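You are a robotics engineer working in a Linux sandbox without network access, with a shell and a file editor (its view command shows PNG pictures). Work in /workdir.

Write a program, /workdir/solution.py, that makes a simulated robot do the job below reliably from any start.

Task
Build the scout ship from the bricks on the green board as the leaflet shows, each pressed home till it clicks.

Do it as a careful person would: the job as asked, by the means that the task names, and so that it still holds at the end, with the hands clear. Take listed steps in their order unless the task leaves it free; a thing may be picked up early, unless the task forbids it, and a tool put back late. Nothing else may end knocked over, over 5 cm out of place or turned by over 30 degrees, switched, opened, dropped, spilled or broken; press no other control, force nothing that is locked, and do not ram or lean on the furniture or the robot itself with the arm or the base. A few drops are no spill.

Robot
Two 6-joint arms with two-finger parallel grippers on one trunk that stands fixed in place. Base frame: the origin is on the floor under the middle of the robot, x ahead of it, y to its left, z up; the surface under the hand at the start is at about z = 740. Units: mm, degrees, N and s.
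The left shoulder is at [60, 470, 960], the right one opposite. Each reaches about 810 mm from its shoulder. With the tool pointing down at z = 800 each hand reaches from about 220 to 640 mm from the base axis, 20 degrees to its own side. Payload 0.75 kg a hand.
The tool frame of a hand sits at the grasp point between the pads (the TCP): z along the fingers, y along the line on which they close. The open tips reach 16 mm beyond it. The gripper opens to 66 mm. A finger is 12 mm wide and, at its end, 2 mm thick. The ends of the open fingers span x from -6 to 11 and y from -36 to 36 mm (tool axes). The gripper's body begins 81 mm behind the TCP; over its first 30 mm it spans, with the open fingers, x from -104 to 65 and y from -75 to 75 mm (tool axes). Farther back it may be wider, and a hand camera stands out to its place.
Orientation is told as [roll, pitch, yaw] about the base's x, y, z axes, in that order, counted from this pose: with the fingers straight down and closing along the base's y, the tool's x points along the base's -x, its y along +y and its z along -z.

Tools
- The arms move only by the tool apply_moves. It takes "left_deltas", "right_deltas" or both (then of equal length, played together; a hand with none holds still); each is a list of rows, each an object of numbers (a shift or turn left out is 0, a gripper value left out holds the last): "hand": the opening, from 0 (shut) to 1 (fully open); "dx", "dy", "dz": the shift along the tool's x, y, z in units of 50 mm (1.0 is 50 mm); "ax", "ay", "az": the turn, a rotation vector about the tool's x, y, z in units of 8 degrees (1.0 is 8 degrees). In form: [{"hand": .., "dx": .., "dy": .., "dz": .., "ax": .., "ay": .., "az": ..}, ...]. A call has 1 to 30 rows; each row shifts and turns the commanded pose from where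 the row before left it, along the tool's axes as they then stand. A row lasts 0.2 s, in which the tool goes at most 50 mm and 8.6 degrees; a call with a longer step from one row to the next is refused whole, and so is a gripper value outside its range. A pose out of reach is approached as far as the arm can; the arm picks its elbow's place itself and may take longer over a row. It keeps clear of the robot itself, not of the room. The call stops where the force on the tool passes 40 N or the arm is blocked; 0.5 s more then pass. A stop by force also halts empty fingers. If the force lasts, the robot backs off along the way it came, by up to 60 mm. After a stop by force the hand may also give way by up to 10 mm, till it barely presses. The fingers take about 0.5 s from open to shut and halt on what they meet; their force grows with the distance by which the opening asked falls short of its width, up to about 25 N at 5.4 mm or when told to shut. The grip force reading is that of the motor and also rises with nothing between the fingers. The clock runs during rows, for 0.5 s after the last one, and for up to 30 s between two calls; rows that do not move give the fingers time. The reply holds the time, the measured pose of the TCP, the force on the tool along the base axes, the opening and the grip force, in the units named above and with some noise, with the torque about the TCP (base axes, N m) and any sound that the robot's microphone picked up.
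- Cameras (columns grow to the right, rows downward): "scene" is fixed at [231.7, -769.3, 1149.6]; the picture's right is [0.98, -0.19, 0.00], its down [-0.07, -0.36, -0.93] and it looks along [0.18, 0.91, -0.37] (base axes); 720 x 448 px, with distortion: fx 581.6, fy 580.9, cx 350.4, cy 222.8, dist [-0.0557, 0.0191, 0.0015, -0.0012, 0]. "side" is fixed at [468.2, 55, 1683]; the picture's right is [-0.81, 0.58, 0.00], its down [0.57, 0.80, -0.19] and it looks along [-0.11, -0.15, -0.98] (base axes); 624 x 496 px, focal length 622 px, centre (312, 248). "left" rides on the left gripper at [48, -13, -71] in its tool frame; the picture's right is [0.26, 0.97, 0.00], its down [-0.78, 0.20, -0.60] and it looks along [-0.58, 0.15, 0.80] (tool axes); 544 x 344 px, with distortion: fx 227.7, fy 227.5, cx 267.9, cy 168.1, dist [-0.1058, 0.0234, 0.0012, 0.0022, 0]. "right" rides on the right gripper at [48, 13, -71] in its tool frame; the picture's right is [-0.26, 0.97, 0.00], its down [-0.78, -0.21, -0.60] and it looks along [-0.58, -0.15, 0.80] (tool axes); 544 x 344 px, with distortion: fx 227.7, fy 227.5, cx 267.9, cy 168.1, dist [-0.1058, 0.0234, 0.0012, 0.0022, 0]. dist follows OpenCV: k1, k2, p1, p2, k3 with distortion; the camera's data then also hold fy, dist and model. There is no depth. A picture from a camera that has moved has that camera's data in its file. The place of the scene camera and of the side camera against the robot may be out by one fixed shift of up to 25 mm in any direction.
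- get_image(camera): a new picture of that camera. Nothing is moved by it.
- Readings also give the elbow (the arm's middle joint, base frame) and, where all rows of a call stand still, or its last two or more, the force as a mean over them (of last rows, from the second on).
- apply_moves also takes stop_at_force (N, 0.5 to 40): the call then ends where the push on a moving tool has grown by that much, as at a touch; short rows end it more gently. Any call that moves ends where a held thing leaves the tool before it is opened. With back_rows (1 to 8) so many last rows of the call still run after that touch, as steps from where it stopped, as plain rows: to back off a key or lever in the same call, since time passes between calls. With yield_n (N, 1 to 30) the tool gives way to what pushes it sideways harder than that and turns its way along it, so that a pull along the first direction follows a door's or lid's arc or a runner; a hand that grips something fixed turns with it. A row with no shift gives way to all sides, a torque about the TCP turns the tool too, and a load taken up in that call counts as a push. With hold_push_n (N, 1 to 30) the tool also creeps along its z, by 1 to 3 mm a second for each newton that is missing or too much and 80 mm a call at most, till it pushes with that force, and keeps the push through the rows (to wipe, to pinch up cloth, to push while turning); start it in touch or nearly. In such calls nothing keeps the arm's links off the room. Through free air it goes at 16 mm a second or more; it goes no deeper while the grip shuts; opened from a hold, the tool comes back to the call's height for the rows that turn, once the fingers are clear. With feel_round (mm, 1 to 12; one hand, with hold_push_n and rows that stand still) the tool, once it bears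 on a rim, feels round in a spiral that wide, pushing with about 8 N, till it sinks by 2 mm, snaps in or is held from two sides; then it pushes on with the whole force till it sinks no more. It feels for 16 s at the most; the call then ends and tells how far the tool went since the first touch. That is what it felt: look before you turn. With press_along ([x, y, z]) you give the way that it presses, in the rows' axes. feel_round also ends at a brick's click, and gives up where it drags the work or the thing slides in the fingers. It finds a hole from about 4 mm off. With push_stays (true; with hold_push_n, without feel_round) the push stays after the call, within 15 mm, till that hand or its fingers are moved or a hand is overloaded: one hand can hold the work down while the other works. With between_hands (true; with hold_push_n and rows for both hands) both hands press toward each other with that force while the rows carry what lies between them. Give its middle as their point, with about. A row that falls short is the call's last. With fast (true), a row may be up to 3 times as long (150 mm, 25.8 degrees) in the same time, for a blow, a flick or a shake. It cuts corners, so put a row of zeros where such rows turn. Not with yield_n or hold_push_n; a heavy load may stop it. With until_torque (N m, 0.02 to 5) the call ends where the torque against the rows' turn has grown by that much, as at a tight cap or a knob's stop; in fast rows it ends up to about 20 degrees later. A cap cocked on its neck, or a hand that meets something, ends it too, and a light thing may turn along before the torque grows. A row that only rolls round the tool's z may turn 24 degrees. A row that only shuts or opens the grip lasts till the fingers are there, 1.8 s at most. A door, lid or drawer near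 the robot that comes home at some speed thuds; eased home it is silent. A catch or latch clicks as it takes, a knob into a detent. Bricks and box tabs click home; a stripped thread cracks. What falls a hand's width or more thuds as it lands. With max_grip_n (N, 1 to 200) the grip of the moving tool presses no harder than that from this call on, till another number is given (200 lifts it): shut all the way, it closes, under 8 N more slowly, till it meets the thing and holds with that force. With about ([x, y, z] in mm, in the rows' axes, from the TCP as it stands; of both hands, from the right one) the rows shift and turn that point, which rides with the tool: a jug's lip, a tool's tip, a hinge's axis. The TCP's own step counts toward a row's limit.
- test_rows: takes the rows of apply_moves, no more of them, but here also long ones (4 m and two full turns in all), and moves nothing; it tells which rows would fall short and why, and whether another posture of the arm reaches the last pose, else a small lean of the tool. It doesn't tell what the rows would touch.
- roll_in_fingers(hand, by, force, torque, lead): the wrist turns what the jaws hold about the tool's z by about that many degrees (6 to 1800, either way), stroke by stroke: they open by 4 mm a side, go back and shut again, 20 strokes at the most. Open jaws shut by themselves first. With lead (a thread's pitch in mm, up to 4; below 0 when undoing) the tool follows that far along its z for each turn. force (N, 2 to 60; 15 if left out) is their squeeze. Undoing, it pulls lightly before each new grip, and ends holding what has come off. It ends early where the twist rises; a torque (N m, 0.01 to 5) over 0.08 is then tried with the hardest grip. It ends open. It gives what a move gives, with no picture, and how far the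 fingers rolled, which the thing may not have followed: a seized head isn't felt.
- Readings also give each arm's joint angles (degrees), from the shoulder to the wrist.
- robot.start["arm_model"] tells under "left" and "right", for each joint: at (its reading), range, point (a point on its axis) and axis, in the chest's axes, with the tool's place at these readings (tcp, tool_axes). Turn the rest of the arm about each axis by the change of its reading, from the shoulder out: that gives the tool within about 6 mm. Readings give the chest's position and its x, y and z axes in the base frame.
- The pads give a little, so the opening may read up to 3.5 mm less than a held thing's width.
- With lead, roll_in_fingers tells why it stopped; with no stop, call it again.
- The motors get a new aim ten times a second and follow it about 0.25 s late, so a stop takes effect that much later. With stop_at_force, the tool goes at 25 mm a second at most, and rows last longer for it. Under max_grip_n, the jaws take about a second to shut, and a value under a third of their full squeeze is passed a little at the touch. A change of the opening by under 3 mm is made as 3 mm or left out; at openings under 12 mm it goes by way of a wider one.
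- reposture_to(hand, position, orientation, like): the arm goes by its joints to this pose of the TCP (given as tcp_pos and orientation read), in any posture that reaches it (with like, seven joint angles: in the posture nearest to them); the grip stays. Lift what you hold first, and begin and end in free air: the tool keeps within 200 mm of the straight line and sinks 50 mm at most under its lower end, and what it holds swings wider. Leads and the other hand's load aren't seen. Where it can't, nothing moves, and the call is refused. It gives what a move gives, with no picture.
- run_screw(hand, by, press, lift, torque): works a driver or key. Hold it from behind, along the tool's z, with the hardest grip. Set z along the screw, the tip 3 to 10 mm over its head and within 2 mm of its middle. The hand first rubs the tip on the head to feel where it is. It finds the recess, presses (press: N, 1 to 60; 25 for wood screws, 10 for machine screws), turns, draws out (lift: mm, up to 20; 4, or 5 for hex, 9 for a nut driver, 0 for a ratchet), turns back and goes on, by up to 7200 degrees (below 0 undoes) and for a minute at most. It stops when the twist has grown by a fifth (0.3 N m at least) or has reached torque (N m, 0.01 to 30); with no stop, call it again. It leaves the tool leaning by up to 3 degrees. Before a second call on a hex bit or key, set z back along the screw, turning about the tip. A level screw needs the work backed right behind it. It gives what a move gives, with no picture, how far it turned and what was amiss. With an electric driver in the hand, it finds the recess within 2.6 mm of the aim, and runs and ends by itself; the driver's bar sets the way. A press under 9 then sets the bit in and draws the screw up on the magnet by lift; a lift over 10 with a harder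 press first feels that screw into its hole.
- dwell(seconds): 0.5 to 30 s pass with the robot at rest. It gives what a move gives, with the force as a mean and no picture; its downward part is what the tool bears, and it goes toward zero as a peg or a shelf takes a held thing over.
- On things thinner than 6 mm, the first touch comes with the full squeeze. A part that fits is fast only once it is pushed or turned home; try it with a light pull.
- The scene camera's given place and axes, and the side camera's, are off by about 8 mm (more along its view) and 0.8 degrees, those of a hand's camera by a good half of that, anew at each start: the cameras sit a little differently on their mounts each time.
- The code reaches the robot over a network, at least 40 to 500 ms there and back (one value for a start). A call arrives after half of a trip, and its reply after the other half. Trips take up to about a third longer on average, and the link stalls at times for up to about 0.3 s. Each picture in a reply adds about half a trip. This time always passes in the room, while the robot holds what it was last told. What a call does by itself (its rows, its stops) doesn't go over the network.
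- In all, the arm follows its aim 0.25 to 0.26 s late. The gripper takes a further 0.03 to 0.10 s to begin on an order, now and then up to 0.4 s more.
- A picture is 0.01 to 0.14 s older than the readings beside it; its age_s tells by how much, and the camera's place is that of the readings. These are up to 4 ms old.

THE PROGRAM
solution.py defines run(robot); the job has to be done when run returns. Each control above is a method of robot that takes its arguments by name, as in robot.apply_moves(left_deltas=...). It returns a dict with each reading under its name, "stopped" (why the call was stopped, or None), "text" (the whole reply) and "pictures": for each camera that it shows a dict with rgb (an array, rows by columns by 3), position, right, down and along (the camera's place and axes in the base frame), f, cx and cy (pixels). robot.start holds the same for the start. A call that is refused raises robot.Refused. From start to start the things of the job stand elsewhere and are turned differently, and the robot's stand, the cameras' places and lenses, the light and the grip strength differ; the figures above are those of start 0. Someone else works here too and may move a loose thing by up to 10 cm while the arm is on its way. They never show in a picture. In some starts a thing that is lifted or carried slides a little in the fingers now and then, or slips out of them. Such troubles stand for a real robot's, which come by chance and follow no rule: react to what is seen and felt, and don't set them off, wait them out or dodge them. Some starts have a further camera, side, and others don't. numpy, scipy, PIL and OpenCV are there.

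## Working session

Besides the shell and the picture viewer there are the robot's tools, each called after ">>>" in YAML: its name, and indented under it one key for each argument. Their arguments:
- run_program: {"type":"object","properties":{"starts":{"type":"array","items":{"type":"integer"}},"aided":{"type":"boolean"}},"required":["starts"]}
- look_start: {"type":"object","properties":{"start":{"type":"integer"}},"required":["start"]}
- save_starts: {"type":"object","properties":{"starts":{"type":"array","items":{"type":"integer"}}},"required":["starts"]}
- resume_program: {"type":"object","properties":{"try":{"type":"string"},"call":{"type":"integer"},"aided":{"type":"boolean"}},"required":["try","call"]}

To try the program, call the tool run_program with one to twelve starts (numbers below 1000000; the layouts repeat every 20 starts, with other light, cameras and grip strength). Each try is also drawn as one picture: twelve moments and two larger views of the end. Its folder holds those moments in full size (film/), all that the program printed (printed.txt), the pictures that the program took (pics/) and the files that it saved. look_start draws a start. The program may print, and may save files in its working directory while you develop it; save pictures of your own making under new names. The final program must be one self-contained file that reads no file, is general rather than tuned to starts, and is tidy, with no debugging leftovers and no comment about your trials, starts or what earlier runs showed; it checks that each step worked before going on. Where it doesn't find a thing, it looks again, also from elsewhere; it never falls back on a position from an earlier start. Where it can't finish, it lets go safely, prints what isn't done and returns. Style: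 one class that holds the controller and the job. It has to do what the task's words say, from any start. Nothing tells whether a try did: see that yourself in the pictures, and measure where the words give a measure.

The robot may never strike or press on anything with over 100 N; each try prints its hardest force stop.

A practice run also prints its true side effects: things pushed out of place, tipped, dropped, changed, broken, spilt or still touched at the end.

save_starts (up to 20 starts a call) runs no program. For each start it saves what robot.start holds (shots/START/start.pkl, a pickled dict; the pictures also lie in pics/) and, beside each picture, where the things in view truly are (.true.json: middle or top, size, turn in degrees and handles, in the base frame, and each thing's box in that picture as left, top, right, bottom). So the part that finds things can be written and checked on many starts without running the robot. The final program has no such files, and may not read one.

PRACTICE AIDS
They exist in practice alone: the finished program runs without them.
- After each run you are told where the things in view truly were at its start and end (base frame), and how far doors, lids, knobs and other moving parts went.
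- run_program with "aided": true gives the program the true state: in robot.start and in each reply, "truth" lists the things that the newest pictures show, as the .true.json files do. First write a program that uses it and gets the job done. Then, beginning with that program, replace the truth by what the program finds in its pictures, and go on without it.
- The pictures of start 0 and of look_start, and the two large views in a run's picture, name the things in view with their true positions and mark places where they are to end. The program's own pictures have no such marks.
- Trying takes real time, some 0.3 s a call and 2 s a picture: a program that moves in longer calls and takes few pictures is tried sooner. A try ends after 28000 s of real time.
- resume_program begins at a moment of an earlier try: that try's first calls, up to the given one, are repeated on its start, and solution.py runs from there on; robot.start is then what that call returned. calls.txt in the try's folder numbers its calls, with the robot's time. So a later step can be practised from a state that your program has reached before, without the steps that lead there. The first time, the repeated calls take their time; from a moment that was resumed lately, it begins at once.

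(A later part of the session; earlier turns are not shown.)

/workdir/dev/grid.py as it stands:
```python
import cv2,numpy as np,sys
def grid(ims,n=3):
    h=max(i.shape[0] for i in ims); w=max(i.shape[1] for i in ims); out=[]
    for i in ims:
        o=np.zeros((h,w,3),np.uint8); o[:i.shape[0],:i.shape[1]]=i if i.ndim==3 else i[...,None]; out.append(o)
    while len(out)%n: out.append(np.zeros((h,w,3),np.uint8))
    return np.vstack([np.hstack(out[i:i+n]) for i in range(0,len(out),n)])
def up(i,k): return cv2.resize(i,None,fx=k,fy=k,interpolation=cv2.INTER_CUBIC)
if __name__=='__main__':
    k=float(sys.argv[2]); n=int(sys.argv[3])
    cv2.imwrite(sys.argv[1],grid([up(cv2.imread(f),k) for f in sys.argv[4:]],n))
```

```bash
cd /workdir; ls; ls src dev runs; wc -l src/*; cat src/a_geometry.py
```

```text
dev
pics
runs
shots
solution.py
src
start0
view
dev:
a1.py
a2.py
base.py
cal1.py
cal4.pkl
cal6.pkl
cal9.pkl
cases.pkl
col.py
col2.py
crops.py
e1.py
e2.py
e3.py
e4.py
e5.py
e6.py
fing.py
grid.py
k1.py
k2.py
ld.py
m0.py
mont.py
plat.py
show.py
summ.py
t1.py
t2.py
t3.py
t4.py
t5.py
v0.py

runs:
002_start7
003_start8
004_start4
004_start6
004_start9
005_start0
005_start1
005_start2
006_start10
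006_start14
006_start16
006_start3
006_start4
006_start5
006_start6
006_start7
006_start8
007_start0
007_start8
008_start0

src:
a_geometry.py
b_vision.py
c_belief.py
d_bricks.py
  126 src/a_geometry.py
  163 src/b_vision.py
  145 src/c_belief.py
  257 src/d_bricks.py
  691 total
"""Builds the scout ship from the loose bricks, guided by the two hand cameras.

Units are mm, degrees and N. A pose is a 4 x 4 matrix. A brick's frame lies in the
middle of its underside, with x along its length or the way its slope faces.
"""
from itertools import product
from types import SimpleNamespace as Record

import cv2
import numpy as np
from scipy.spatial.transform import Rotation

# ---------------------------------------------------------------- frames


def turn(vector):
    return cv2.Rodrigues(np.radians(np.array(vector, float)))[0]


def about_x(angle):
    return turn([angle, 0, 0])


def about_y(angle):
    return turn([0, angle, 0])


def about_z(angle):
    return turn([0, 0, angle])


def frame(rotation=np.eye(3), origin=(0, 0, 0)):
    pose = np.eye(4)
    pose[:3, :3], pose[:3, 3] = rotation, origin
    return pose


def shifted(x=0, y=0, z=0):
    return frame(origin=(x, y, z))


def inverse(pose):
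    return frame(pose[:3, :3].T, -pose[:3, :3].T @ pose[:3, 3])


def moved(step):
    """The pose made by a shift and a rotation vector."""
    return frame(turn(step[3:]), step[:3])


def step_between(first, second):
    """The shift and rotation vector that lead from one pose to another, in the first's axes."""
    change = inverse(first) @ second
    return np.r_[change[:3, 3], Rotation.from_matrix(change[:3, :3]).as_rotvec(degrees=True)]


def carry(pose, points):
    return points @ pose[:3, :3].T + pose[:3, 3]


def unit(vectors):
    return vectors / np.maximum(np.linalg.norm(vectors, axis=-1, keepdims=True), 1e-9)


def angle_between(first, second):
    return np.degrees(np.arccos(np.clip(unit(first) @ unit(second), -1, 1)))


def tilt_of(pose):
    return angle_between(pose[:3, 2], UP)


def heading_of(pose):
    return np.degrees(np.arctan2(pose[1, 0], pose[0, 0]))


def box_distance(points, half):
    """Signed distance of points from a box centred on the origin."""
    beyond = np.abs(points[..., :len(half)]) - half
    return np.linalg.norm(np.maximum(beyond, 0), axis=-1) + np.minimum(beyond.max(-1), 0)


UP = np.array([0., 0., 1.])
DOWN = np.diag([-1., 1., -1.])

# ---------------------------------------------------------------- the arms

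HANDS = ("left", "right")
SHOULDER = {"left": np.array([60., 470., 960.]), "right": np.array([60., -470., 960.])}
UPPER_ARM, UPPER_ARM_BEND, FOREARM, WRIST_TO_TCP = 305.82, 11.2, 300., 199.8
MOUNT = {"left": moved([48.05, -12.7, -71.8, -31.15, -23.97, 72.43]),
         "right": moved([48.15, 12.9, -71.1, -25.68, -33.38, 100.8])}
FULL_OPENING, TIP = 66., 16.


def forward(hand, joints):
    base, shoulder, elbow, twist, pitch, roll = joints
    swing = about_z(base)
    forearm = swing @ about_y(shoulder + elbow)
    wrist = UPPER_ARM * swing @ about_y(shoulder + UPPER_ARM_BEND)[:, 2] + FOREARM * forearm[:, 2]
    tool = forearm @ about_z(twist) @ about_y(pitch) @ about_z(roll)
    return frame(tool, SHOULDER[hand] + wrist + WRIST_TO_TCP * tool[:, 2])


def backward(hand, pose):
    """The elbow-up joint angles that reach a pose, or None."""
    wrist = pose[:3, 3] - WRIST_TO_TCP * pose[:3, 2] - SHOULDER[hand]
    span = np.linalg.norm(wrist)
    if not 100 < span < UPPER_ARM + FOREARM:
        return None
    base = np.degrees(np.arctan2(wrist[1], wrist[0]))
    slant = angle_between(wrist, UP)
    squares = UPPER_ARM ** 2 - FOREARM ** 2
    upper = slant - np.degrees(np.arccos((span ** 2 + squares) / (2 * UPPER_ARM * span)))
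    fore = slant + np.degrees(np.arccos((span ** 2 - squares) / (2 * FOREARM * span)))
    rest = (about_z(base) @ about_y(fore)).T @ pose[:3, :3]
    wrist_angles = np.degrees([np.arctan2(rest[1, 2], rest[0, 2]), np.arccos(np.clip(rest[2, 2], -1, 1)),
                               np.arctan2(rest[2, 1], -rest[2, 0])])
    return np.r_[base, upper - UPPER_ARM_BEND, fore - upper + UPPER_ARM_BEND, wrist_angles]


def finger_points(opening, side, heights):
    """Corners of one finger's cross-sections at these distances behind its tip (tool axes)."""
    return np.array([[x, side * (opening / 2 + y), TIP - h] for h in heights
                     for x in (9.43 + .204 * h, -.31 - .36 * h) for y in (.1 * h, 2.2 + .422 * h)])
```

```bash
cd /workdir; cat src/b_vision.py; cat src/c_belief.py
```

```text
# ---------------------------------------------------------------- pictures

MAT_COLOUR = np.array([.70, 1., .865])


def make_view(picture, hand, joints, opening):
    focal = np.array([picture["f"], picture.get("fy", picture["f"])], float)
    return Record(hand=hand, joints=joints, opening=opening, rgb=picture["rgb"].astype(np.float32), focal=focal,
                  centre=np.array([picture["cx"], picture["cy"]], float) - .5,
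                  lens=np.array(picture.get("dist", np.zeros(5)), float))


def project(view, points):
    """Pixels of points given in the camera's axes."""
    depth = np.maximum(points[..., 2], 1.)
    x, y = points[..., 0] / depth, points[..., 1] / depth
    r = np.minimum(x * x + y * y, 4)
    k1, k2, p1, p2, k3 = view.lens
    gain = 1 + r * (k1 + r * (k2 + r * k3))
    bent = np.stack([x * gain + 2 * p1 * x * y + p2 * (r + 2 * x * x),
                     y * gain + 2 * p2 * x * y + p1 * (r + 2 * y * y)], -1)
    return bent * view.focal + view.centre


def sight_lines(view, pixels):
    """Unit directions, in the camera's axes, of pixels."""
    flat = ((pixels - view.centre) / view.focal).reshape(-1, 1, 2)
    flat = cv2.undistortPoints(flat, np.eye(3), view.lens).reshape(pixels.shape)
    return unit(np.concatenate([flat, np.ones_like(flat[..., :1])], -1))


def sample(image, pixels, outside=None):
    places = pixels.reshape(-1, pixels.shape[-2], 2).astype(np.float32)
    border = dict(borderMode=cv2.BORDER_REPLICATE) if outside is None else dict(borderValue=outside)
    return cv2.remap(image, places, None, cv2.INTER_LINEAR, **border).reshape(pixels.shape[:-1] + image.shape[2:])


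def mat_colour(rgb):
    """Colour of the greenest large patch of a picture, and the share of the picture that it covers."""
    smooth = cv2.blur(rgb, (5, 5))[::2, ::2].reshape(-1, 3)
    lit = smooth[smooth[:, 1] > 45]
    if len(lit) < 500:
        return MAT_COLOUR * 128, 0.
    green = np.log(lit + 5) @ [-.75, 1, -.25]
    patch = green > np.percentile(green, 96) - .1
    return np.median(lit[patch], 0), patch.sum() / len(smooth) * (np.median(green[patch]) > .08)


def balance(view, mat):
    """Adds maps of redness, blueness, brightness and greenness, freed of the camera's colour cast."""
    level = np.log(cv2.GaussianBlur(view.rgb, (0, 0), .6) * (MAT_COLOUR / mat).astype(np.float32) + .05)
    view.red, view.blue = level[..., 0] - level[..., 1], level[..., 2] - level[..., 1]
    view.green = -.75 * view.red - .25 * view.blue
    view.bright = level.max(-1)
    on_mat = (np.abs(view.green - .27) < .06) & (np.abs(view.blue + .13) < .1)
    if on_mat.sum() > 2000:
        view.bright -= np.median(view.bright[on_mat])


def cover(mask, view, points, margin=2):
    """Paints the outline of a convex body (camera axes) into a mask."""
    outline = cv2.convexHull(np.round(np.clip(project(view, points), -3000, 3000)).astype(np.int32))
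    cv2.fillConvexPoly(mask, outline, 1)
    if margin:
        cv2.polylines(mask, [outline], True, 1, 2 * margin)


def finger_mask(view, mount):
    mask = np.zeros(view.rgb.shape[:2], np.float32)
    for side in (-1, 1):
        cover(mask, view, carry(inverse(mount), finger_points(view.opening, side, (0, 40, 80))))
        knuckle = np.array([[x, side * (view.opening / 2 + y), z]
                            for x, y, z in product((-30, 0, 22), (8, 38), (-32, -50, -75))])
        cover(mask, view, carry(inverse(mount), knuckle))
    return mask


def edge_pixels(view, seen, edges):
    """Pixels of edge samples and their normals, which point away from the body."""
    pixels = project(view, carry(seen, edges.points))
    along = unit(project(view, carry(seen, edges.points + .2 * edges.along)) - pixels)
    normals = along[:, ::-1] * [1, -1]
    outward = project(view, carry(seen, edges.points + .2 * edges.outward)) - pixels
    return pixels, normals * np.where((outward * normals).sum(1) < 0, -1, 1)[:, None]


def strongest_step(image, pixels, normals, reach):
    """Offset and size of the best edge along each normal: a fall of a plain map, any change of a colour one."""
    offsets = np.arange(-reach - 1.5, reach + 1.51, .5)
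    across = normals[:, None, None, ::-1] * [1, -1] * np.array([-1., 0., 1.])[:, None]
    profile = sample(image, pixels[:, None, None] + offsets[:, None, None] * normals[:, None, None] + across).mean(2)
    fall = profile[:, :-4] - profile[:, 4:]
    if fall.ndim == 3:
        fall = np.linalg.norm(fall, axis=-1)
    best, rows = fall[:, 1:-1].argmax(1) + 1, np.arange(len(fall))
    before, peak, after = fall[rows, best - 1], fall[rows, best], fall[rows, best + 1]
    fine = np.clip((before - after) / np.minimum(before - 2 * peak + after, -1e-6), -1, 1) / 4
    return offsets[best + 2] + fine, peak * (peak >= np.maximum(before, after))


def edge_terms(view, image, seen, edges, reach, least, hidden):
    """Normal equations for a step of the pose `seen` (thing in camera) that lays its edges on the picture's."""
    pixels, normals = edge_pixels(view, seen, edges)
    offsets, strength = strongest_step(image, pixels, normals, reach)
    free = sample(hidden, np.stack([pixels, pixels + (offsets + 2)[:, None] * normals,
                                    pixels + (offsets - 2)[:, None] * normals]), 1).max(0) < .1
    nudges = np.concatenate([np.broadcast_to(np.eye(3)[:, None], (3, len(pixels), 3)),
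                             np.radians(np.cross(np.eye(3)[:, None], edges.points))])
    slopes = ((project(view, carry(seen, edges.points + .01 * nudges)) - pixels) * normals).sum(-1).T / .01
    found = free & (strength > least)
    weights = found * edges.weight / (1 + (offsets / (.4 * reach)) ** 2) ** 2
    return Record(matrix=slopes.T @ (slopes * weights[:, None]), vector=slopes.T @ (weights * offsets),
                  free=free.sum(), hits=(found & (np.abs(offsets) < 1)).sum())


def slab_edges(half, levels, eye, spacing, noise):
    """Samples on the outline of a flat rectangle; `levels` are its heights on the sides away from and toward `eye`."""
    points, along, outward = [], [], []
    for axis, side in product((0, 1), (-1, 1)):
        normal, tangent = np.eye(3)[axis] * side, np.eye(3)[1 - axis]
        level = levels[int(eye @ normal > half[axis])]
        for t in np.arange(spacing, half[1 - axis], spacing):
            points += [normal * half[axis] + tangent * t * sign + UP * level for sign in (-1, 1)]
            along += [tangent] * 2
            outward += [normal] * 2
    return Record(points=np.array(points), along=np.array(along), outward=np.array(outward), weight=noise ** -2)


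def finger_edges(opening):
    """Samples on the outline of both fingertips as the hand's camera sees them (tool axes)."""
    points, along, outward = [], [], []
    for side in (-1, 1):
        corners = finger_points(opening, side, (0, 28))
        for first, last, count, away in ((0, 2, 7, [0, 0, 1]), (1, 5, 14, [1, side * .3, .4]),
                                         (2, 6, 14, [-1, -side * .3, .4])):
            span = corners[last] - corners[first]
            points += [corners[first] + span * t for t in np.linspace(.15, .85, count)]
            along += [unit(span)] * count
            outward += [away] * count
    return Record(points=np.array(points), along=np.array(along), outward=np.array(outward, float), weight=2.)


def fit_mount(views):
    """The camera's pose in the tool frame, from where the fingertips show; None if they aren't found."""
    nominal, first = MOUNT[views[0].hand], views[0]
    shade = cv2.GaussianBlur(np.clip(first.bright, -1.1, -.2), (0, 0), 1.5)
    shifts = np.stack(np.meshgrid(*[np.arange(-45., 46., 1.5)] * 2), -1).reshape(-1, 1, 2)
    guesses = []
    for depth in range(-20, 21, 4):
        pixels, normals = edge_pixels(first, inverse(nominal @ shifted(z=depth)), finger_edges(first.opening))
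        score = (sample(shade, shifts + pixels + 2.5 * normals) - sample(shade, shifts + pixels - 2.5 * normals)).sum(1)
        slide = -shifts[score.argmax(), 0] * (90 - depth) / first.focal
        guesses.append((score.max(), nominal @ shifted(*slide, depth)))
    mount = max(guesses, key=lambda guess: guess[0])[1]
    prior = np.diag(np.repeat([8., .4], 3) ** -2.)
    for reach in (8, 6, 4, 3, 2, 2, 2):
        terms = [edge_terms(view, -view.rgb.mean(-1), inverse(mount), finger_edges(view.opening), reach, 10,
                            np.zeros_like(view.bright)) for view in views]
        off = step_between(np.eye(4), mount @ inverse(nominal))
        step = np.linalg.solve(sum(t.matrix for t in terms) + prior, sum(t.vector for t in terms) + prior @ off)
        mount = inverse(moved(step)) @ mount
    return mount if sum(t.hits for t in terms) > .5 * sum(t.free for t in terms) else None

# ---------------------------------------------------------------- where the hands, the board and the plate are

TABLE_TOP, BOARD_TOP, PLATE_THICKNESS = 740., 748., 3.2
BOARD_HALF, MAT_HALF, PLATE_HALF = np.array([200., 110.]), np.array([194., 103.9]), np.array([40., 32.])
# One Kalman filter holds, for each hand, its joint offsets, a fixed shift, the error of its camera
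# mount and a drift that is forgotten as the arm moves; and x, y and heading of the board and the plate.
PART = {"left": slice(0, 21), "right": slice(21, 42), "board": slice(42, 45), "plate": slice(45, 48)}
DRIFT = np.repeat([.7, .3], 3)
LEVEL = {"board": BOARD_TOP, "plate": BOARD_TOP + PLATE_THICKNESS}


def new_belief():
    hand = np.r_[.7, .7, .7, 2.5, 1.5, 2.5, 3, 3, 3, .4, .4, .4, .3, .3, .3, DRIFT]
    return Record(mean=np.zeros(48), spread=np.diag(np.r_[hand, hand, np.ones(6)] ** 2), mount=dict(MOUNT),
                  known=set(), last={})


def tool_pose(mean, hand, joints):
    """Where the tool truly is when the motors read these angles."""
    errors = mean[PART[hand]]
    pose = forward(hand, joints + errors[:6])
    return frame(turn(errors[18:]) @ pose[:3, :3], pose[:3, 3] + errors[6:9] + errors[15:18])


def joints_for(mean, hand, pose):
    """The motor angles that truly bring the tool to a pose, or None."""
    errors = mean[PART[hand]]
    joints = backward(hand, frame(turn(-errors[18:]) @ pose[:3, :3], pose[:3, 3] - errors[6:9] - errors[15:18]))
    return None if joints is None else joints - errors[:6]


def camera_pose(belief, view, mean=None):
    mean = belief.mean if mean is None else mean
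    return tool_pose(mean, view.hand, view.joints) @ belief.mount[view.hand] @ moved(mean[PART[view.hand]][9:15])


def slab_pose(mean, name):
    x, y, heading = mean[PART[name]]
    return frame(about_z(heading), (x, y, LEVEL[name]))


def set_slab(belief, name, place, spread):
    part = PART[name]
    belief.mean[part] = place
    belief.spread[part, :] = belief.spread[:, part] = 0
    belief.spread[part, part] = np.diag(np.square(spread))
    belief.known.add(name)


def age(belief, view):
    """Lets the belief loosen by how far the hand has gone since its last picture."""
    now = forward(view.hand, view.joints)
    step = step_between(belief.last.get(view.hand, now), now)
    belief.last[view.hand] = now
    keep = np.exp(-(np.linalg.norm(step[:3]) + np.linalg.norm(step[3:]) + 2) / 250)
    drift = np.arange(48)[PART[view.hand]][15:]
    belief.mean[drift] *= keep
    belief.spread[drift, :] *= keep
    belief.spread[:, drift] *= keep
    belief.spread[drift, drift] += (1 - keep ** 2) * DRIFT ** 2
    for name, creep in (("board", [.1, .1, .02]), ("plate", [.2, .2, .2])):
        belief.spread[PART[name], PART[name]] += np.diag(np.square(creep))


def absorb(belief, view, names, reaches):
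    """Corrects the belief by the outlines of the named slabs; returns how well each of them fits."""
    def seen(mean, name):
        return inverse(camera_pose(belief, view, mean)) @ slab_pose(mean, name)

    mean, sureness = belief.mean.copy(), np.linalg.inv(belief.spread)
    lever, fits = {}, {}
    for name in names:
        lever[name] = np.zeros((6, 48))
        for i in np.r_[PART[view.hand], PART[name]]:
            lever[name][:, i] = step_between(seen(mean, name), seen(mean + .01 * np.eye(48)[i], name)) / .01
    for reach in reaches:
        matrix, vector = sureness.copy(), sureness @ (belief.mean - mean)
        for name in names:
            pose = seen(mean, name)
            eye = inverse(pose)[:3, 3]
            if name == "board":
                edges, image = slab_edges(MAT_HALF, (0, 0), eye, 5, 2.), view.green
            else:
                edges, image = slab_edges(PLATE_HALF, (.4, -1.2), eye, 2, 1.), -view.green
            fits[name] = edge_terms(view, image, pose, edges, reach, .07, view.hidden)
            matrix += lever[name].T @ fits[name].matrix @ lever[name]
            vector += lever[name].T @ fits[name].vector
        mean += np.linalg.solve(matrix, vector)
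    belief.mean, belief.spread = mean, np.linalg.inv(matrix)
    return fits


def ground_grid(centre, half, cell, level):
    xs, ys = (np.arange(-h, h + .1, cell) + c for c, h in zip(centre, half))
    return np.stack(np.broadcast_arrays(xs[None, :], ys[:, None], level), -1)


def on_ground(belief, view, image, grid):
    """A picture's map laid out on points of the table, and where the picture shows these."""
    points = carry(inverse(camera_pose(belief, view)), grid)
    pixels = project(view, points)
    shown = (sample(view.hidden, pixels, 1) < .1) & (points[..., 2] > .55 * np.linalg.norm(points, axis=-1))
    return sample(image, pixels) * shown, shown


def best_rectangle(votes, grid, half, band):
    """Score, x, y and heading of the rectangle that holds the most votes and has the fewest around it."""
    cell = grid[0, 1, 0] - grid[0, 0, 0]
    size = cell * np.ceil((np.hypot(*half) + band) / cell)
    patch, found = ground_grid((0, 0), (size, size), cell, 0.), []
    for heading in range(0, 180, 3):
        distance = box_distance(patch @ about_z(heading), half)
        kernel = ((distance < 0) * 2. - (distance < band)).astype(np.float32)
        score = cv2.filter2D(votes.astype(np.float32), -1, kernel, borderType=cv2.BORDER_CONSTANT)
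        at = np.unravel_index(score.argmax(), score.shape)
        found.append((score[at] / (distance < 0).sum(), *grid[at][:2], heading))
    return max(found)


def greenness(view):
    """+1 on the mat, -1 off it."""
    return np.clip((view.green - .15) / .06, -1, 1)


def find_board(belief, views):
    grid = ground_grid((420, 0), (400, 650), 5, BOARD_TOP)
    maps = [on_ground(belief, view, np.maximum(greenness(view), -.7), grid) for view in views]
    votes = sum(m for m, _ in maps) / np.maximum(sum(shown for _, shown in maps), 1)
    score, x, y, heading = best_rectangle(votes, grid, MAT_HALF, 30)
    far_side = about_z(heading)[:2, 1] @ [x, y] > 0
    return score, (x, y, heading if far_side else heading - 180)


def find_plate(belief, views):
    board = slab_pose(belief.mean, "board")
    grid = ground_grid(board[:2, 3], (250, 250), 2.5, LEVEL["plate"])
    maps = []
    for view in views:
        grey = (np.hypot(view.red, view.blue - .02) < .15) & (view.bright > -.8)
        maps.append(on_ground(belief, view, (grey * 2. - 1).astype(np.float32), grid))
    votes = sum(m for m, _ in maps) / np.maximum(sum(shown for _, shown in maps), 1)
    votes[carry(inverse(board), grid)[..., 1] > BOARD_HALF[1]] = 0
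    score, *place = best_rectangle(votes, grid, PLATE_HALF, 8)
    return score, place
```

```bash
cd /workdir; cat src/d_bricks.py; cat dev/t5.py; cat dev/ld.py
```

```text
# ---------------------------------------------------------------- bricks

HEIGHT, LIP, WALL, STUD_RADIUS, STUD_HEIGHT = 9.6, 1.7, 1.4, 2.4, 1.7
MIDDLE = np.array([0, 0, HEIGHT / 2])


def make_shape(length, sloped=False):
    """A brick two studs wide: its faces, samples on its edges, its studs and the turns that leave it alike."""
    half = np.array([4 * length - .1, 7.9])
    front = [(half[0], LIP), (0, HEIGHT)] if sloped else [(half[0], HEIGHT)]
    profile = np.array([(-half[0], 0), (half[0], 0), *front, (-half[0], HEIGHT)])
    count = len(profile)
    rings = [np.insert(profile, 1, side * half[1], axis=1) for side in (-1, 1)]
    sides = np.roll(rings[0], -1, 0) - rings[0]
    normals = np.vstack([unit(np.cross([0, 1, 0], sides)), [[0, -1, 0], [0, 1, 0]]])
    lines = [(rings[0][i], rings[1][i], (i - 1) % count, i) for i in range(count)]
    lines += [(rings[k][i], rings[k][(i + 1) % count], i, count + k) for k in (0, 1) for i in range(count)]
    samples = []
    for first, last, *faces in lines:
        pieces = int(np.ceil(np.linalg.norm(last - first) / 2))
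        samples += [(first + (last - first) * (i + .5) / pieces, (last - first) / pieces, faces) for i in range(pieces)]
    points, spans, faces = map(np.array, zip(*samples))
    studs = np.array([(x, y) for x in np.arange(4 - 4 * length, 0 if sloped else 4 * length, 8.) for y in (-4, 4)])
    spokes = np.array([about_z(angle)[:, 0] for angle in range(0, 360, 45)] * len(studs))
    rims = np.repeat(np.c_[studs, np.full(len(studs), HEIGHT + STUD_HEIGHT)], 8, 0) + STUD_RADIUS * spokes
    corners = np.vstack(rings)
    return Record(half=half, sloped=sloped, normals=normals, offsets=(corners @ normals.T).max(0), corners=corners,
                  points=points, spans=spans, faces=faces, studs=studs, rims=rims, spokes=spokes,
                  hull=np.vstack([corners, rims]), radius=np.hypot(*half),
                  tubes=np.array([(x, 0) for x in np.arange(8 - 4 * length, 4 * length, 8.)]),
                  alike=[0] if sloped else [0, 90, 180, 270] if length == 2 else [0, 180])


SHAPES = {"2x2": make_shape(2), "2x3": make_shape(3), "2x4": make_shape(4), "slope": make_shape(2, sloped=True)}


def colour_score(view, colour):
    """Above 0 where a pixel has this colour; it is sure from 1 on."""
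    red, blue, bright = view.red, view.blue, view.bright
    margins = {
        "red": lambda: [(red + blue - .25) / .1, (.25 - blue) / .1, (blue + .42) / .1],
        "orange": lambda: [(red - .48) / .07, (-blue - .35) / .1],
        "yellow": lambda: [(-blue - .62) / .1, (.5 - red) / .07],
        "blue": lambda: [(blue - .12) / .1, (.06 - red) / .1],
        "purple": lambda: [(blue - .2) / .1, (red - .12) / .1],
        "white": lambda: [(blue + .16) / .05, (.12 - blue) / .05, (red + .17) / .07, (.14 - red) / .05, bright / .15],
        "black": lambda: [(-.7 - bright) / .25, (.3 - np.abs(blue)) / .1, (.3 - red) / .1, (.2 - view.green) / .07],
        "ground": lambda: [np.maximum(np.minimum((view.green - .17) / .05, (.02 - blue) / .07),
                                      np.min([(-blue - .14) / .05, (blue + .62) / .1, (.44 - red) / .07], 0))],
    }
    return np.clip(np.min(margins[colour](), 0), -1, 1)


def evidence(view, colour):
    """+1 where the picture shows this colour, -1 where it shows the ground, 0 where it can't tell."""
    own = colour_score(view, colour)
    against = np.maximum(colour_score(view, "ground"), .15)
    return (np.where(own > -1, np.maximum(own, 0) + np.minimum(own, 0) * against, -against)
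            * (1 - view.hidden)).astype(np.float32)


def cast(shape, eye, lines):
    """For sight lines from `eye` (brick frame): the face that each meets (-1: none) and where."""
    closing = lines @ shape.normals.T
    closing[np.abs(closing) < 1e-9] = 1e-9
    reach = (shape.offsets - shape.normals @ eye) / closing
    entering = np.where(closing < 0, reach, -np.inf)
    hit = entering.max(1) < np.where(closing > 0, reach, np.inf).min(1)
    return np.where(hit, entering.argmax(1), -1), eye + lines * np.maximum(entering.max(1), 0)[:, None]


def through_studs(shape, eye, lines, radius=STUD_RADIUS):
    """For sight lines: whether each passes through a stud, and whether it enters by the stud's top."""
    rise = np.where(np.abs(lines[:, 2:]) < 1e-6, 1e-6, lines[:, 2:])
    top, foot = ((eye + lines * (level - eye[2]) / rise)[:, None, :2] - shape.studs
                 for level in (HEIGHT + STUD_HEIGHT, HEIGHT))
    span = foot - top
    share = np.clip(-(top * span).sum(-1) / np.maximum((span * span).sum(-1), 1e-9), 0, 1)
    return ((np.linalg.norm(top + share[..., None] * span, axis=-1) < radius).any(1),
            (np.linalg.norm(top, axis=-1) < radius).any(1) & (eye[2] > HEIGHT))


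def brick_edges(shape, eye, creases):
    """Samples on a brick's outline as seen from `eye`, with or without the creases inside it."""
    facing = (shape.normals @ eye > shape.offsets)[shape.faces]
    outline = facing[:, 0] != facing[:, 1]
    keep = (facing.any(1) if creases else outline) & ~through_studs(shape, eye, unit(shape.points - eye))[0]
    lines = unit(shape.rims - eye)
    proud = (cast(shape, eye, lines)[0] < 0) & ~through_studs(shape, eye, lines, STUD_RADIUS - .1)[0] | \
        (cast(shape, eye, lines)[0] < 0) & (shape.spokes @ (MIDDLE - eye) * (eye[2] - HEIGHT) > 0)
    return Record(points=np.vstack([shape.points[keep], shape.rims[proud]]),
                  along=np.vstack([unit(shape.spans[keep]), np.cross(UP, shape.spokes[proud])]),
                  outward=np.vstack([shape.normals[shape.faces[keep]].sum(1), shape.spokes[proud] + UP]),
                  weight=np.r_[np.where(outline[keep], 1., .3), np.full(proud.sum(), .3)])


def patches(shape, eye, lines):
    """For sight lines: a number for each evenly lit part of the brick that they meet, -1 where they miss it."""
    face, points = cast(shape, eye, lines)
    part = face.copy()
    hollow = (face == 0) & (box_distance(points, shape.half - WALL) < 0)
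    tube = np.linalg.norm(points[:, None, :2] - shape.tubes, axis=-1).min(1)
    part[hollow & (np.abs(tube - 2.83) > .45)] = 8
    studded, on_top = through_studs(shape, eye, lines)
    studded &= (face < 0) | (eye[2] > HEIGHT)
    part[studded] = np.where(on_top[studded], 9, 10)
    return part


def make_sighting(view, camera, colour, centre, radius):
    """The part of a picture round a point of the table, made ready for fitting a brick of this colour."""
    point = carry(inverse(camera), centre)
    pixel, size = project(view, point), view.focal[0] * radius / max(point[2], 40)
    low = np.clip(pixel - size, 0, view.rgb.shape[1::-1]).astype(int)
    high = np.clip(pixel + size + 1, 0, view.rgb.shape[1::-1]).astype(int)
    pixels = np.stack(np.meshgrid(*map(np.arange, low, high)), -1).reshape(-1, 2)
    proof = evidence(view, colour)
    smooth = cv2.GaussianBlur(view.rgb, (0, 0), .5)
    at = pixels[:, 1], pixels[:, 0]
    return Record(view=view, camera=camera, evidence=proof, smooth=smooth, pixels=pixels, votes=proof[at],
                  lines=sight_lines(view, pixels.astype(float)) if len(pixels) else np.zeros((0, 3)),
                  tones=np.log(smooth[at] + 25), free=view.hidden[at] < .5, scale=view.focal[0] / max(point[2], 40))


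def blob_pixel(sighting):
    """The middle of the strongest patch of the wanted colour, or None."""
    mask = np.zeros(sighting.evidence.shape, np.uint8)
    mask[sighting.pixels[:, 1], sighting.pixels[:, 0]] = sighting.votes > .3
    count, _, stats, middles = cv2.connectedComponentsWithStats(cv2.morphologyEx(mask, cv2.MORPH_OPEN, np.ones((3, 3))))
    if count < 2 or stats[1:, cv2.CC_STAT_AREA].max() < 40 * sighting.scale ** 2:
        return None
    return middles[1 + stats[1:, cv2.CC_STAT_AREA].argmax()]


def attitudes(shape):
    """Rotations that cover all the ways a brick can lie, about 20 degrees apart."""
    ups = [UP * sign for sign in (1, -1)]
    for tilt, count in ((22, 8), (45, 12), (68, 16), (90, 16), (112, 16), (135, 12), (158, 8)):
        ups += [about_z(360 * i / count) @ about_y(tilt)[:, 2] for i in range(count // len(shape.alike))]
    leans = [Rotation.align_vectors(UP, up)[0].as_matrix() for up in ups]
    return np.array([about_z(heading) @ lean for lean in leans for heading in range(0, 360, 15)])


def rough_poses(shape, sightings, centre, count):
    """The likeliest unlike poses of a brick whose middle lies near `centre`."""
    turns = attitudes(shape)
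    points, spans, faces = shape.points[::2], 2 * shape.spans[::2], shape.faces[::2]
    score = np.zeros(len(turns))
    for sighting in sightings:
        view, to_camera = sighting.view, inverse(sighting.camera)
        middle = carry(to_camera, centre)
        flatten = (project(view, middle + to_camera[:3, :3].T) - project(view, middle)).T @ turns
        pixels, steps = (np.einsum("hij,kj->hki", flatten, v) for v in (points - MIDDLE, spans))
        facing = ((sighting.camera[:3, 3] - centre) @ turns @ shape.normals.T > 0)[:, faces]
        outline = facing[..., 0] != facing[..., 1]
        normals = steps[..., ::-1] * [1, -1]
        normals *= np.sign((normals * pixels).sum(-1, keepdims=True))
        slopes = np.stack([cv2.Sobel(sighting.smooth, -1, 1, 0), cv2.Sobel(sighting.smooth, -1, 0, 1)], -1) / 8
        pad = 110
        blob = blob_pixel(sighting)
        origin = tuple(map(float, np.round(project(view, middle) if blob is None else blob)))
        size = (2 * pad + 1,) * 2
        summed = cv2.getRectSubPix(sighting.evidence, size, origin).cumsum(1)
        ridges = []
        for k in range(8):
            change = np.linalg.norm(slopes @ about_z(22.5 * k)[:2, 0].astype(np.float32), axis=-1)
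            ridges.append(cv2.getRectSubPix(cv2.GaussianBlur(change / (change + 8), (0, 0), 1), size, origin))
        ridges = np.array(ridges)
        slot = np.round(np.degrees(np.arctan2(normals[..., 1], normals[..., 0])) / 22.5).astype(int) % 8
        length = np.linalg.norm(steps, axis=-1) * np.where(outline, 1, .5) * facing.any(-1)
        x, y = np.moveaxis(np.clip(np.round(pixels).astype(int), 12 - pad, pad - 12) + pad, -1, 0)
        area = normals[..., 0] * outline
        slides = np.round(np.array([-2.1, -1.4, -.7, 0, .7, 1.4, 2.1]) * sighting.scale).astype(int)
        score += np.max([(summed[y + j, x + i] * area + 3 * (ridges[slot, y + j, x + i] - .3) * length).sum(1)
                         for i, j in product(slides, slides)], 0) / sighting.scale ** 2
    poses = []
    for best in np.argsort(-score):
        pose = frame(turns[best], centre - turns[best] @ MIDDLE)
        if all(turn_between(shape, pose, other) > 28 for other in poses):
            poses.append(pose)
        if len(poses) == count:
            break
    return poses


def turn_between(shape, first, second):
    traces = [np.trace((first[:3, :3] @ about_z(angle)).T @ second[:3, :3]) for angle in shape.alike]
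    return np.degrees(np.arccos(np.clip((max(traces) - 1) / 2, -1, 1)))


def brick_terms(shape, sighting, seen, reach):
    """Edge terms of a brick: from afar by its colour's outline, from near by all its edges."""
    close = reach <= 2
    edges = brick_edges(shape, inverse(seen)[:3, 3], close)
    image, least = (sighting.smooth, 9) if close else (sighting.evidence, .3)
    return edge_terms(sighting.view, image, seen, edges, reach, least, sighting.view.hidden)


def refine(shape, sightings, pose, prior=None, reaches=(7, 5, 4, 3, 2, 2, 1.5)):
    """The brick's pose that best fits the pictures, each trusted to a fraction of a mm and the last most.

    A prior is a pose and a matrix that weighs the step to it.
    """
    for reach in reaches:
        matrix, vector = np.diag(np.repeat([3., 12.], 3) ** -2.), np.zeros(6)
        for sighting in sightings:
            terms = brick_terms(shape, sighting, inverse(sighting.camera) @ pose, reach)
            doubt = np.diag(np.repeat([.05 if sighting is sightings[-1] else .3, .2], 3) ** 2)
            soften = np.linalg.inv(np.eye(6) + terms.matrix @ doubt)
            matrix, vector = matrix + soften @ terms.matrix, vector + soften @ terms.vector
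        if prior is not None:
            matrix, vector = matrix + prior[1], vector + prior[1] @ step_between(pose, prior[0])
        pose = pose @ moved(np.linalg.solve(matrix, vector))
    return pose


def likeness(shape, sighting, seen):
    """How well a brick at this pose explains a picture, in square mm of its outline."""
    eye = inverse(seen)[:3, 3]
    part = patches(shape, eye, sighting.lines @ seen[:3, :3])
    score = sighting.votes[part >= 0].sum()
    for number in np.unique(part[part >= 0]):
        tones = sighting.tones[(part == number) & sighting.free]
        if len(tones):
            uneven = np.square(tones - np.median(tones, 0)).mean(1)
            score -= .7 * (uneven / (uneven + (.25 if number in (8, 10) else .1) ** 2)).sum()
            score -= .15 * len(tones) * (number in (8, 10))
    edges = brick_edges(shape, eye, True)
    pixels, normals = edge_pixels(sighting.view, seen, edges)
    offsets, strength = strongest_step(sighting.smooth, pixels, normals, 1.5)
    support = strength / (strength + 12) * np.exp(-offsets ** 2) - .3
    support *= edges.weight * (sample(sighting.view.hidden, pixels[None], 1)[0] < .5)
    return score / sighting.scale ** 2 + 3 * support.sum()


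def fit_brick(shape, sightings, centre):
    """Poses that a brick near `centre` may have, each with its mean likeness, the best first."""
    poses = []
    for pose in rough_poses(shape, sightings, centre, 8):
        pose = refine(shape, sightings, pose)
        options = [pose] if shape.sloped else [pose, pose @ frame(about_x(180), 2 * MIDDLE)]
        poses += [p for p in options if all(turn_between(shape, p, other) > 4 for other in poses)]
    ranked = [(np.mean([likeness(shape, s, inverse(s.camera) @ pose) for s in sightings]), pose) for pose in poses]
    return sorted(ranked, key=lambda entry: -entry[0])


def crossing(sightings, level):
    """The point that the colour blobs of the pictures show, near this height; None if there is no blob."""
    matrix, vector, count = np.diag([1e-6, 1e-6, .02]), np.array([0, 0, .02 * level]), 0
    for sighting in sightings:
        pixel = blob_pixel(sighting)
        if pixel is not None:
            line = sighting.camera[:3, :3] @ sight_lines(sighting.view, pixel)
            across = np.eye(3) - np.outer(line, line)
            matrix, vector, count = matrix + across, vector + across @ sighting.camera[:3, 3], count + 1
    return np.linalg.solve(matrix, vector) if count else None

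from ld import *
import os
def kind(n): return n.split()[0], 'slope' if 'slope' in n else {'two-by-four':'2x4','two-by-three':'2x3','two-by-two':'2x2'}[n.split()[1]]
def draw(sg,shape,pose,k=2.2,half=45):
    v=sg.view; seen=inverse(sg.camera)@pose; u=project(v,carry(seen,MIDDLE)).astype(int); u=np.clip(u,0,[543,343])
    im=up(cv2.copyMakeBorder(v.rgb.astype(np.uint8),60,60,60,60,0)[u[1]+60-half:u[1]+60+half,u[0]+60-half:u[0]+60+half,::-1],k).copy()
    e=brick_edges(shape,inverse(seen)[:3,3],True); P=np.vstack([e.points,np.c_[shape.studs,np.full(len(shape.studs),11.3)]])
    for i,p in enumerate(project(v,carry(seen,P))): cv2.circle(im,tuple(np.round((p-u+half+.5)*k-.5).astype(int)),1 if i<len(e.points) else 2,(255,0,255) if i<len(e.points) else (255,255,0),-1)
    return im
def cases():
    if os.path.exists('dev/cases.pkl'): return pickle.load(open('dev/cases.pkl','rb'))
    out=[]
    for f in sorted(glob.glob('runs/00[56]_*/log.pkl')):
        D,B,V=replay(f); W=[v for v in V if 'centre' in v.e]
        for i in range(0,len(W),3):
            vs=W[i:i+3]; e=vs[1].e
            t=[[t for t in v.e['truth'] if t['name']==e['what'] and np.linalg.norm(np.array(t['centre'])-e['centre'])<3] for v in vs]
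            if all(t): out.append(dict(f=f,t=t[0][0],vs=[dict(pic=v.e['pic'],q=v.joints,w=v.opening,h=v.hand,pose=v.pose,mount=v.mount,mat=mat_colour([x for x in V if x.hand==v.hand][0].rgb)[0]) for v in vs]))
    pickle.dump(out,open('dev/cases.pkl','wb')); return out
def views(c):
    out=[]
    for d in c['vs']:
        v=make_view(d['pic'],d['h'],d['q'],d['w']); balance(v,d['mat']); v.hidden=finger_mask(v,d['mount']); v.pose=d['pose']; out.append(v)
    return out
if __name__=='__main__':
    ims=[];bad=[]
    C=cases(); sel=[int(a) for a in sys.argv[1:]] or range(len(C))
    for i in sel:
        c=C[i]; t=c['t']; col,k=kind(t['name']); sh=SHAPES[k]; vs=views(c)[:2]; t0=time.time()
        S=[make_sighting(v,v.pose,col,np.array(t['centre']),sh.radius+10) for v in vs]
        p=crossing(S,t['centre'][2])
        if p is None: print(i,'no blob',t['name']); continue
        R=fit_brick(sh,S,p); s,P=R[0]; nxt=[(x,turn_between(sh,P,Q)) for x,Q in R if turn_between(sh,P,Q)>20]
        dy=(heading_of(P)-t['yaw']+180/len(sh.alike))%(360/len(sh.alike))-180/len(sh.alike)
        flag=abs(tilt_of(P)-t.get('tilt',0))>6 or(abs(dy)>5 and t.get('tilt',0)<50)
        print(i,c['f'][5:17],col,k,'tilt',t.get('tilt',0),round(tilt_of(P),1),'dyaw',round(dy,1),'dp',carry(P,UP*5.65)-t['centre'],'low',round(carry(P,sh.hull)[:,2].min(),1),'s',round(s),'gap',np.array([s-nxt[0][0],nxt[0][1]]).round() if nxt else None,round(time.time()-t0,1),'BAD'*bool(flag))
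        if flag or len(sys.argv)>1: ims+=[draw(x,sh,P) for x in S]
    if ims: cv2.imwrite('view/a.png',grid(ims[:48],8))
import sys,glob,pickle,time; sys.path.insert(0,'dev')
from grid import *
for n in sorted(glob.glob('src/[a-d]_*.py')): exec(compile(open(n).read(),n,'exec'))
np.set_printoptions(precision=2,suppress=True,linewidth=220)
def replay(f,verbose=False):
    D=pickle.load(open(f,'rb')); A=[e for e in D['log'] if e['tag']=='pic']; B=new_belief(); V=[]
    for e in A: v=make_view(e['pic'],e['h'],e['q'],e['w']); v.e=e; V.append(v)
    for h in HANDS:
        W=[v for v in V if v.hand==h]; mat,share=mat_colour(W[0].rgb)
        for v in W: balance(v,mat)
        B.mount[h]=fit_mount(W[:2])
        for v in W: v.hidden=finger_mask(v,B.mount[h])
    R=[v for v in V if v.hand=='right'][:5]
    s,p=find_board(B,R); set_slab(B,'board',p,(15,15,4))
    s2,p2=find_plate(B,R[2:]); set_slab(B,'plate',p2,(8,8,5))
    if verbose: print(f,s,np.array(p),s2,np.array(p2))
    n={h:0 for h in HANDS}
    for v in V:
        n[v.hand]+=1; age(B,v); before=camera_pose(B,v)
        ft=absorb(B,v,['board','plate'] if n[v.hand]>2 else ['board'],(25,16,10,6,4,3,2,2) if n[v.hand]<5 else(6,4,3,2,2))
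        v.pose=camera_pose(B,v); v.mean=B.mean.copy(); v.mount=B.mount[v.hand]
        if verbose: print(v.hand[0],v.e['what'][:12],{k:(int(t.hits),int(t.free)) for k,t in ft.items()},step_between(before,v.pose),B.mean[42:],B.mean[PART[v.hand]][15:])
    return D,B,V
```

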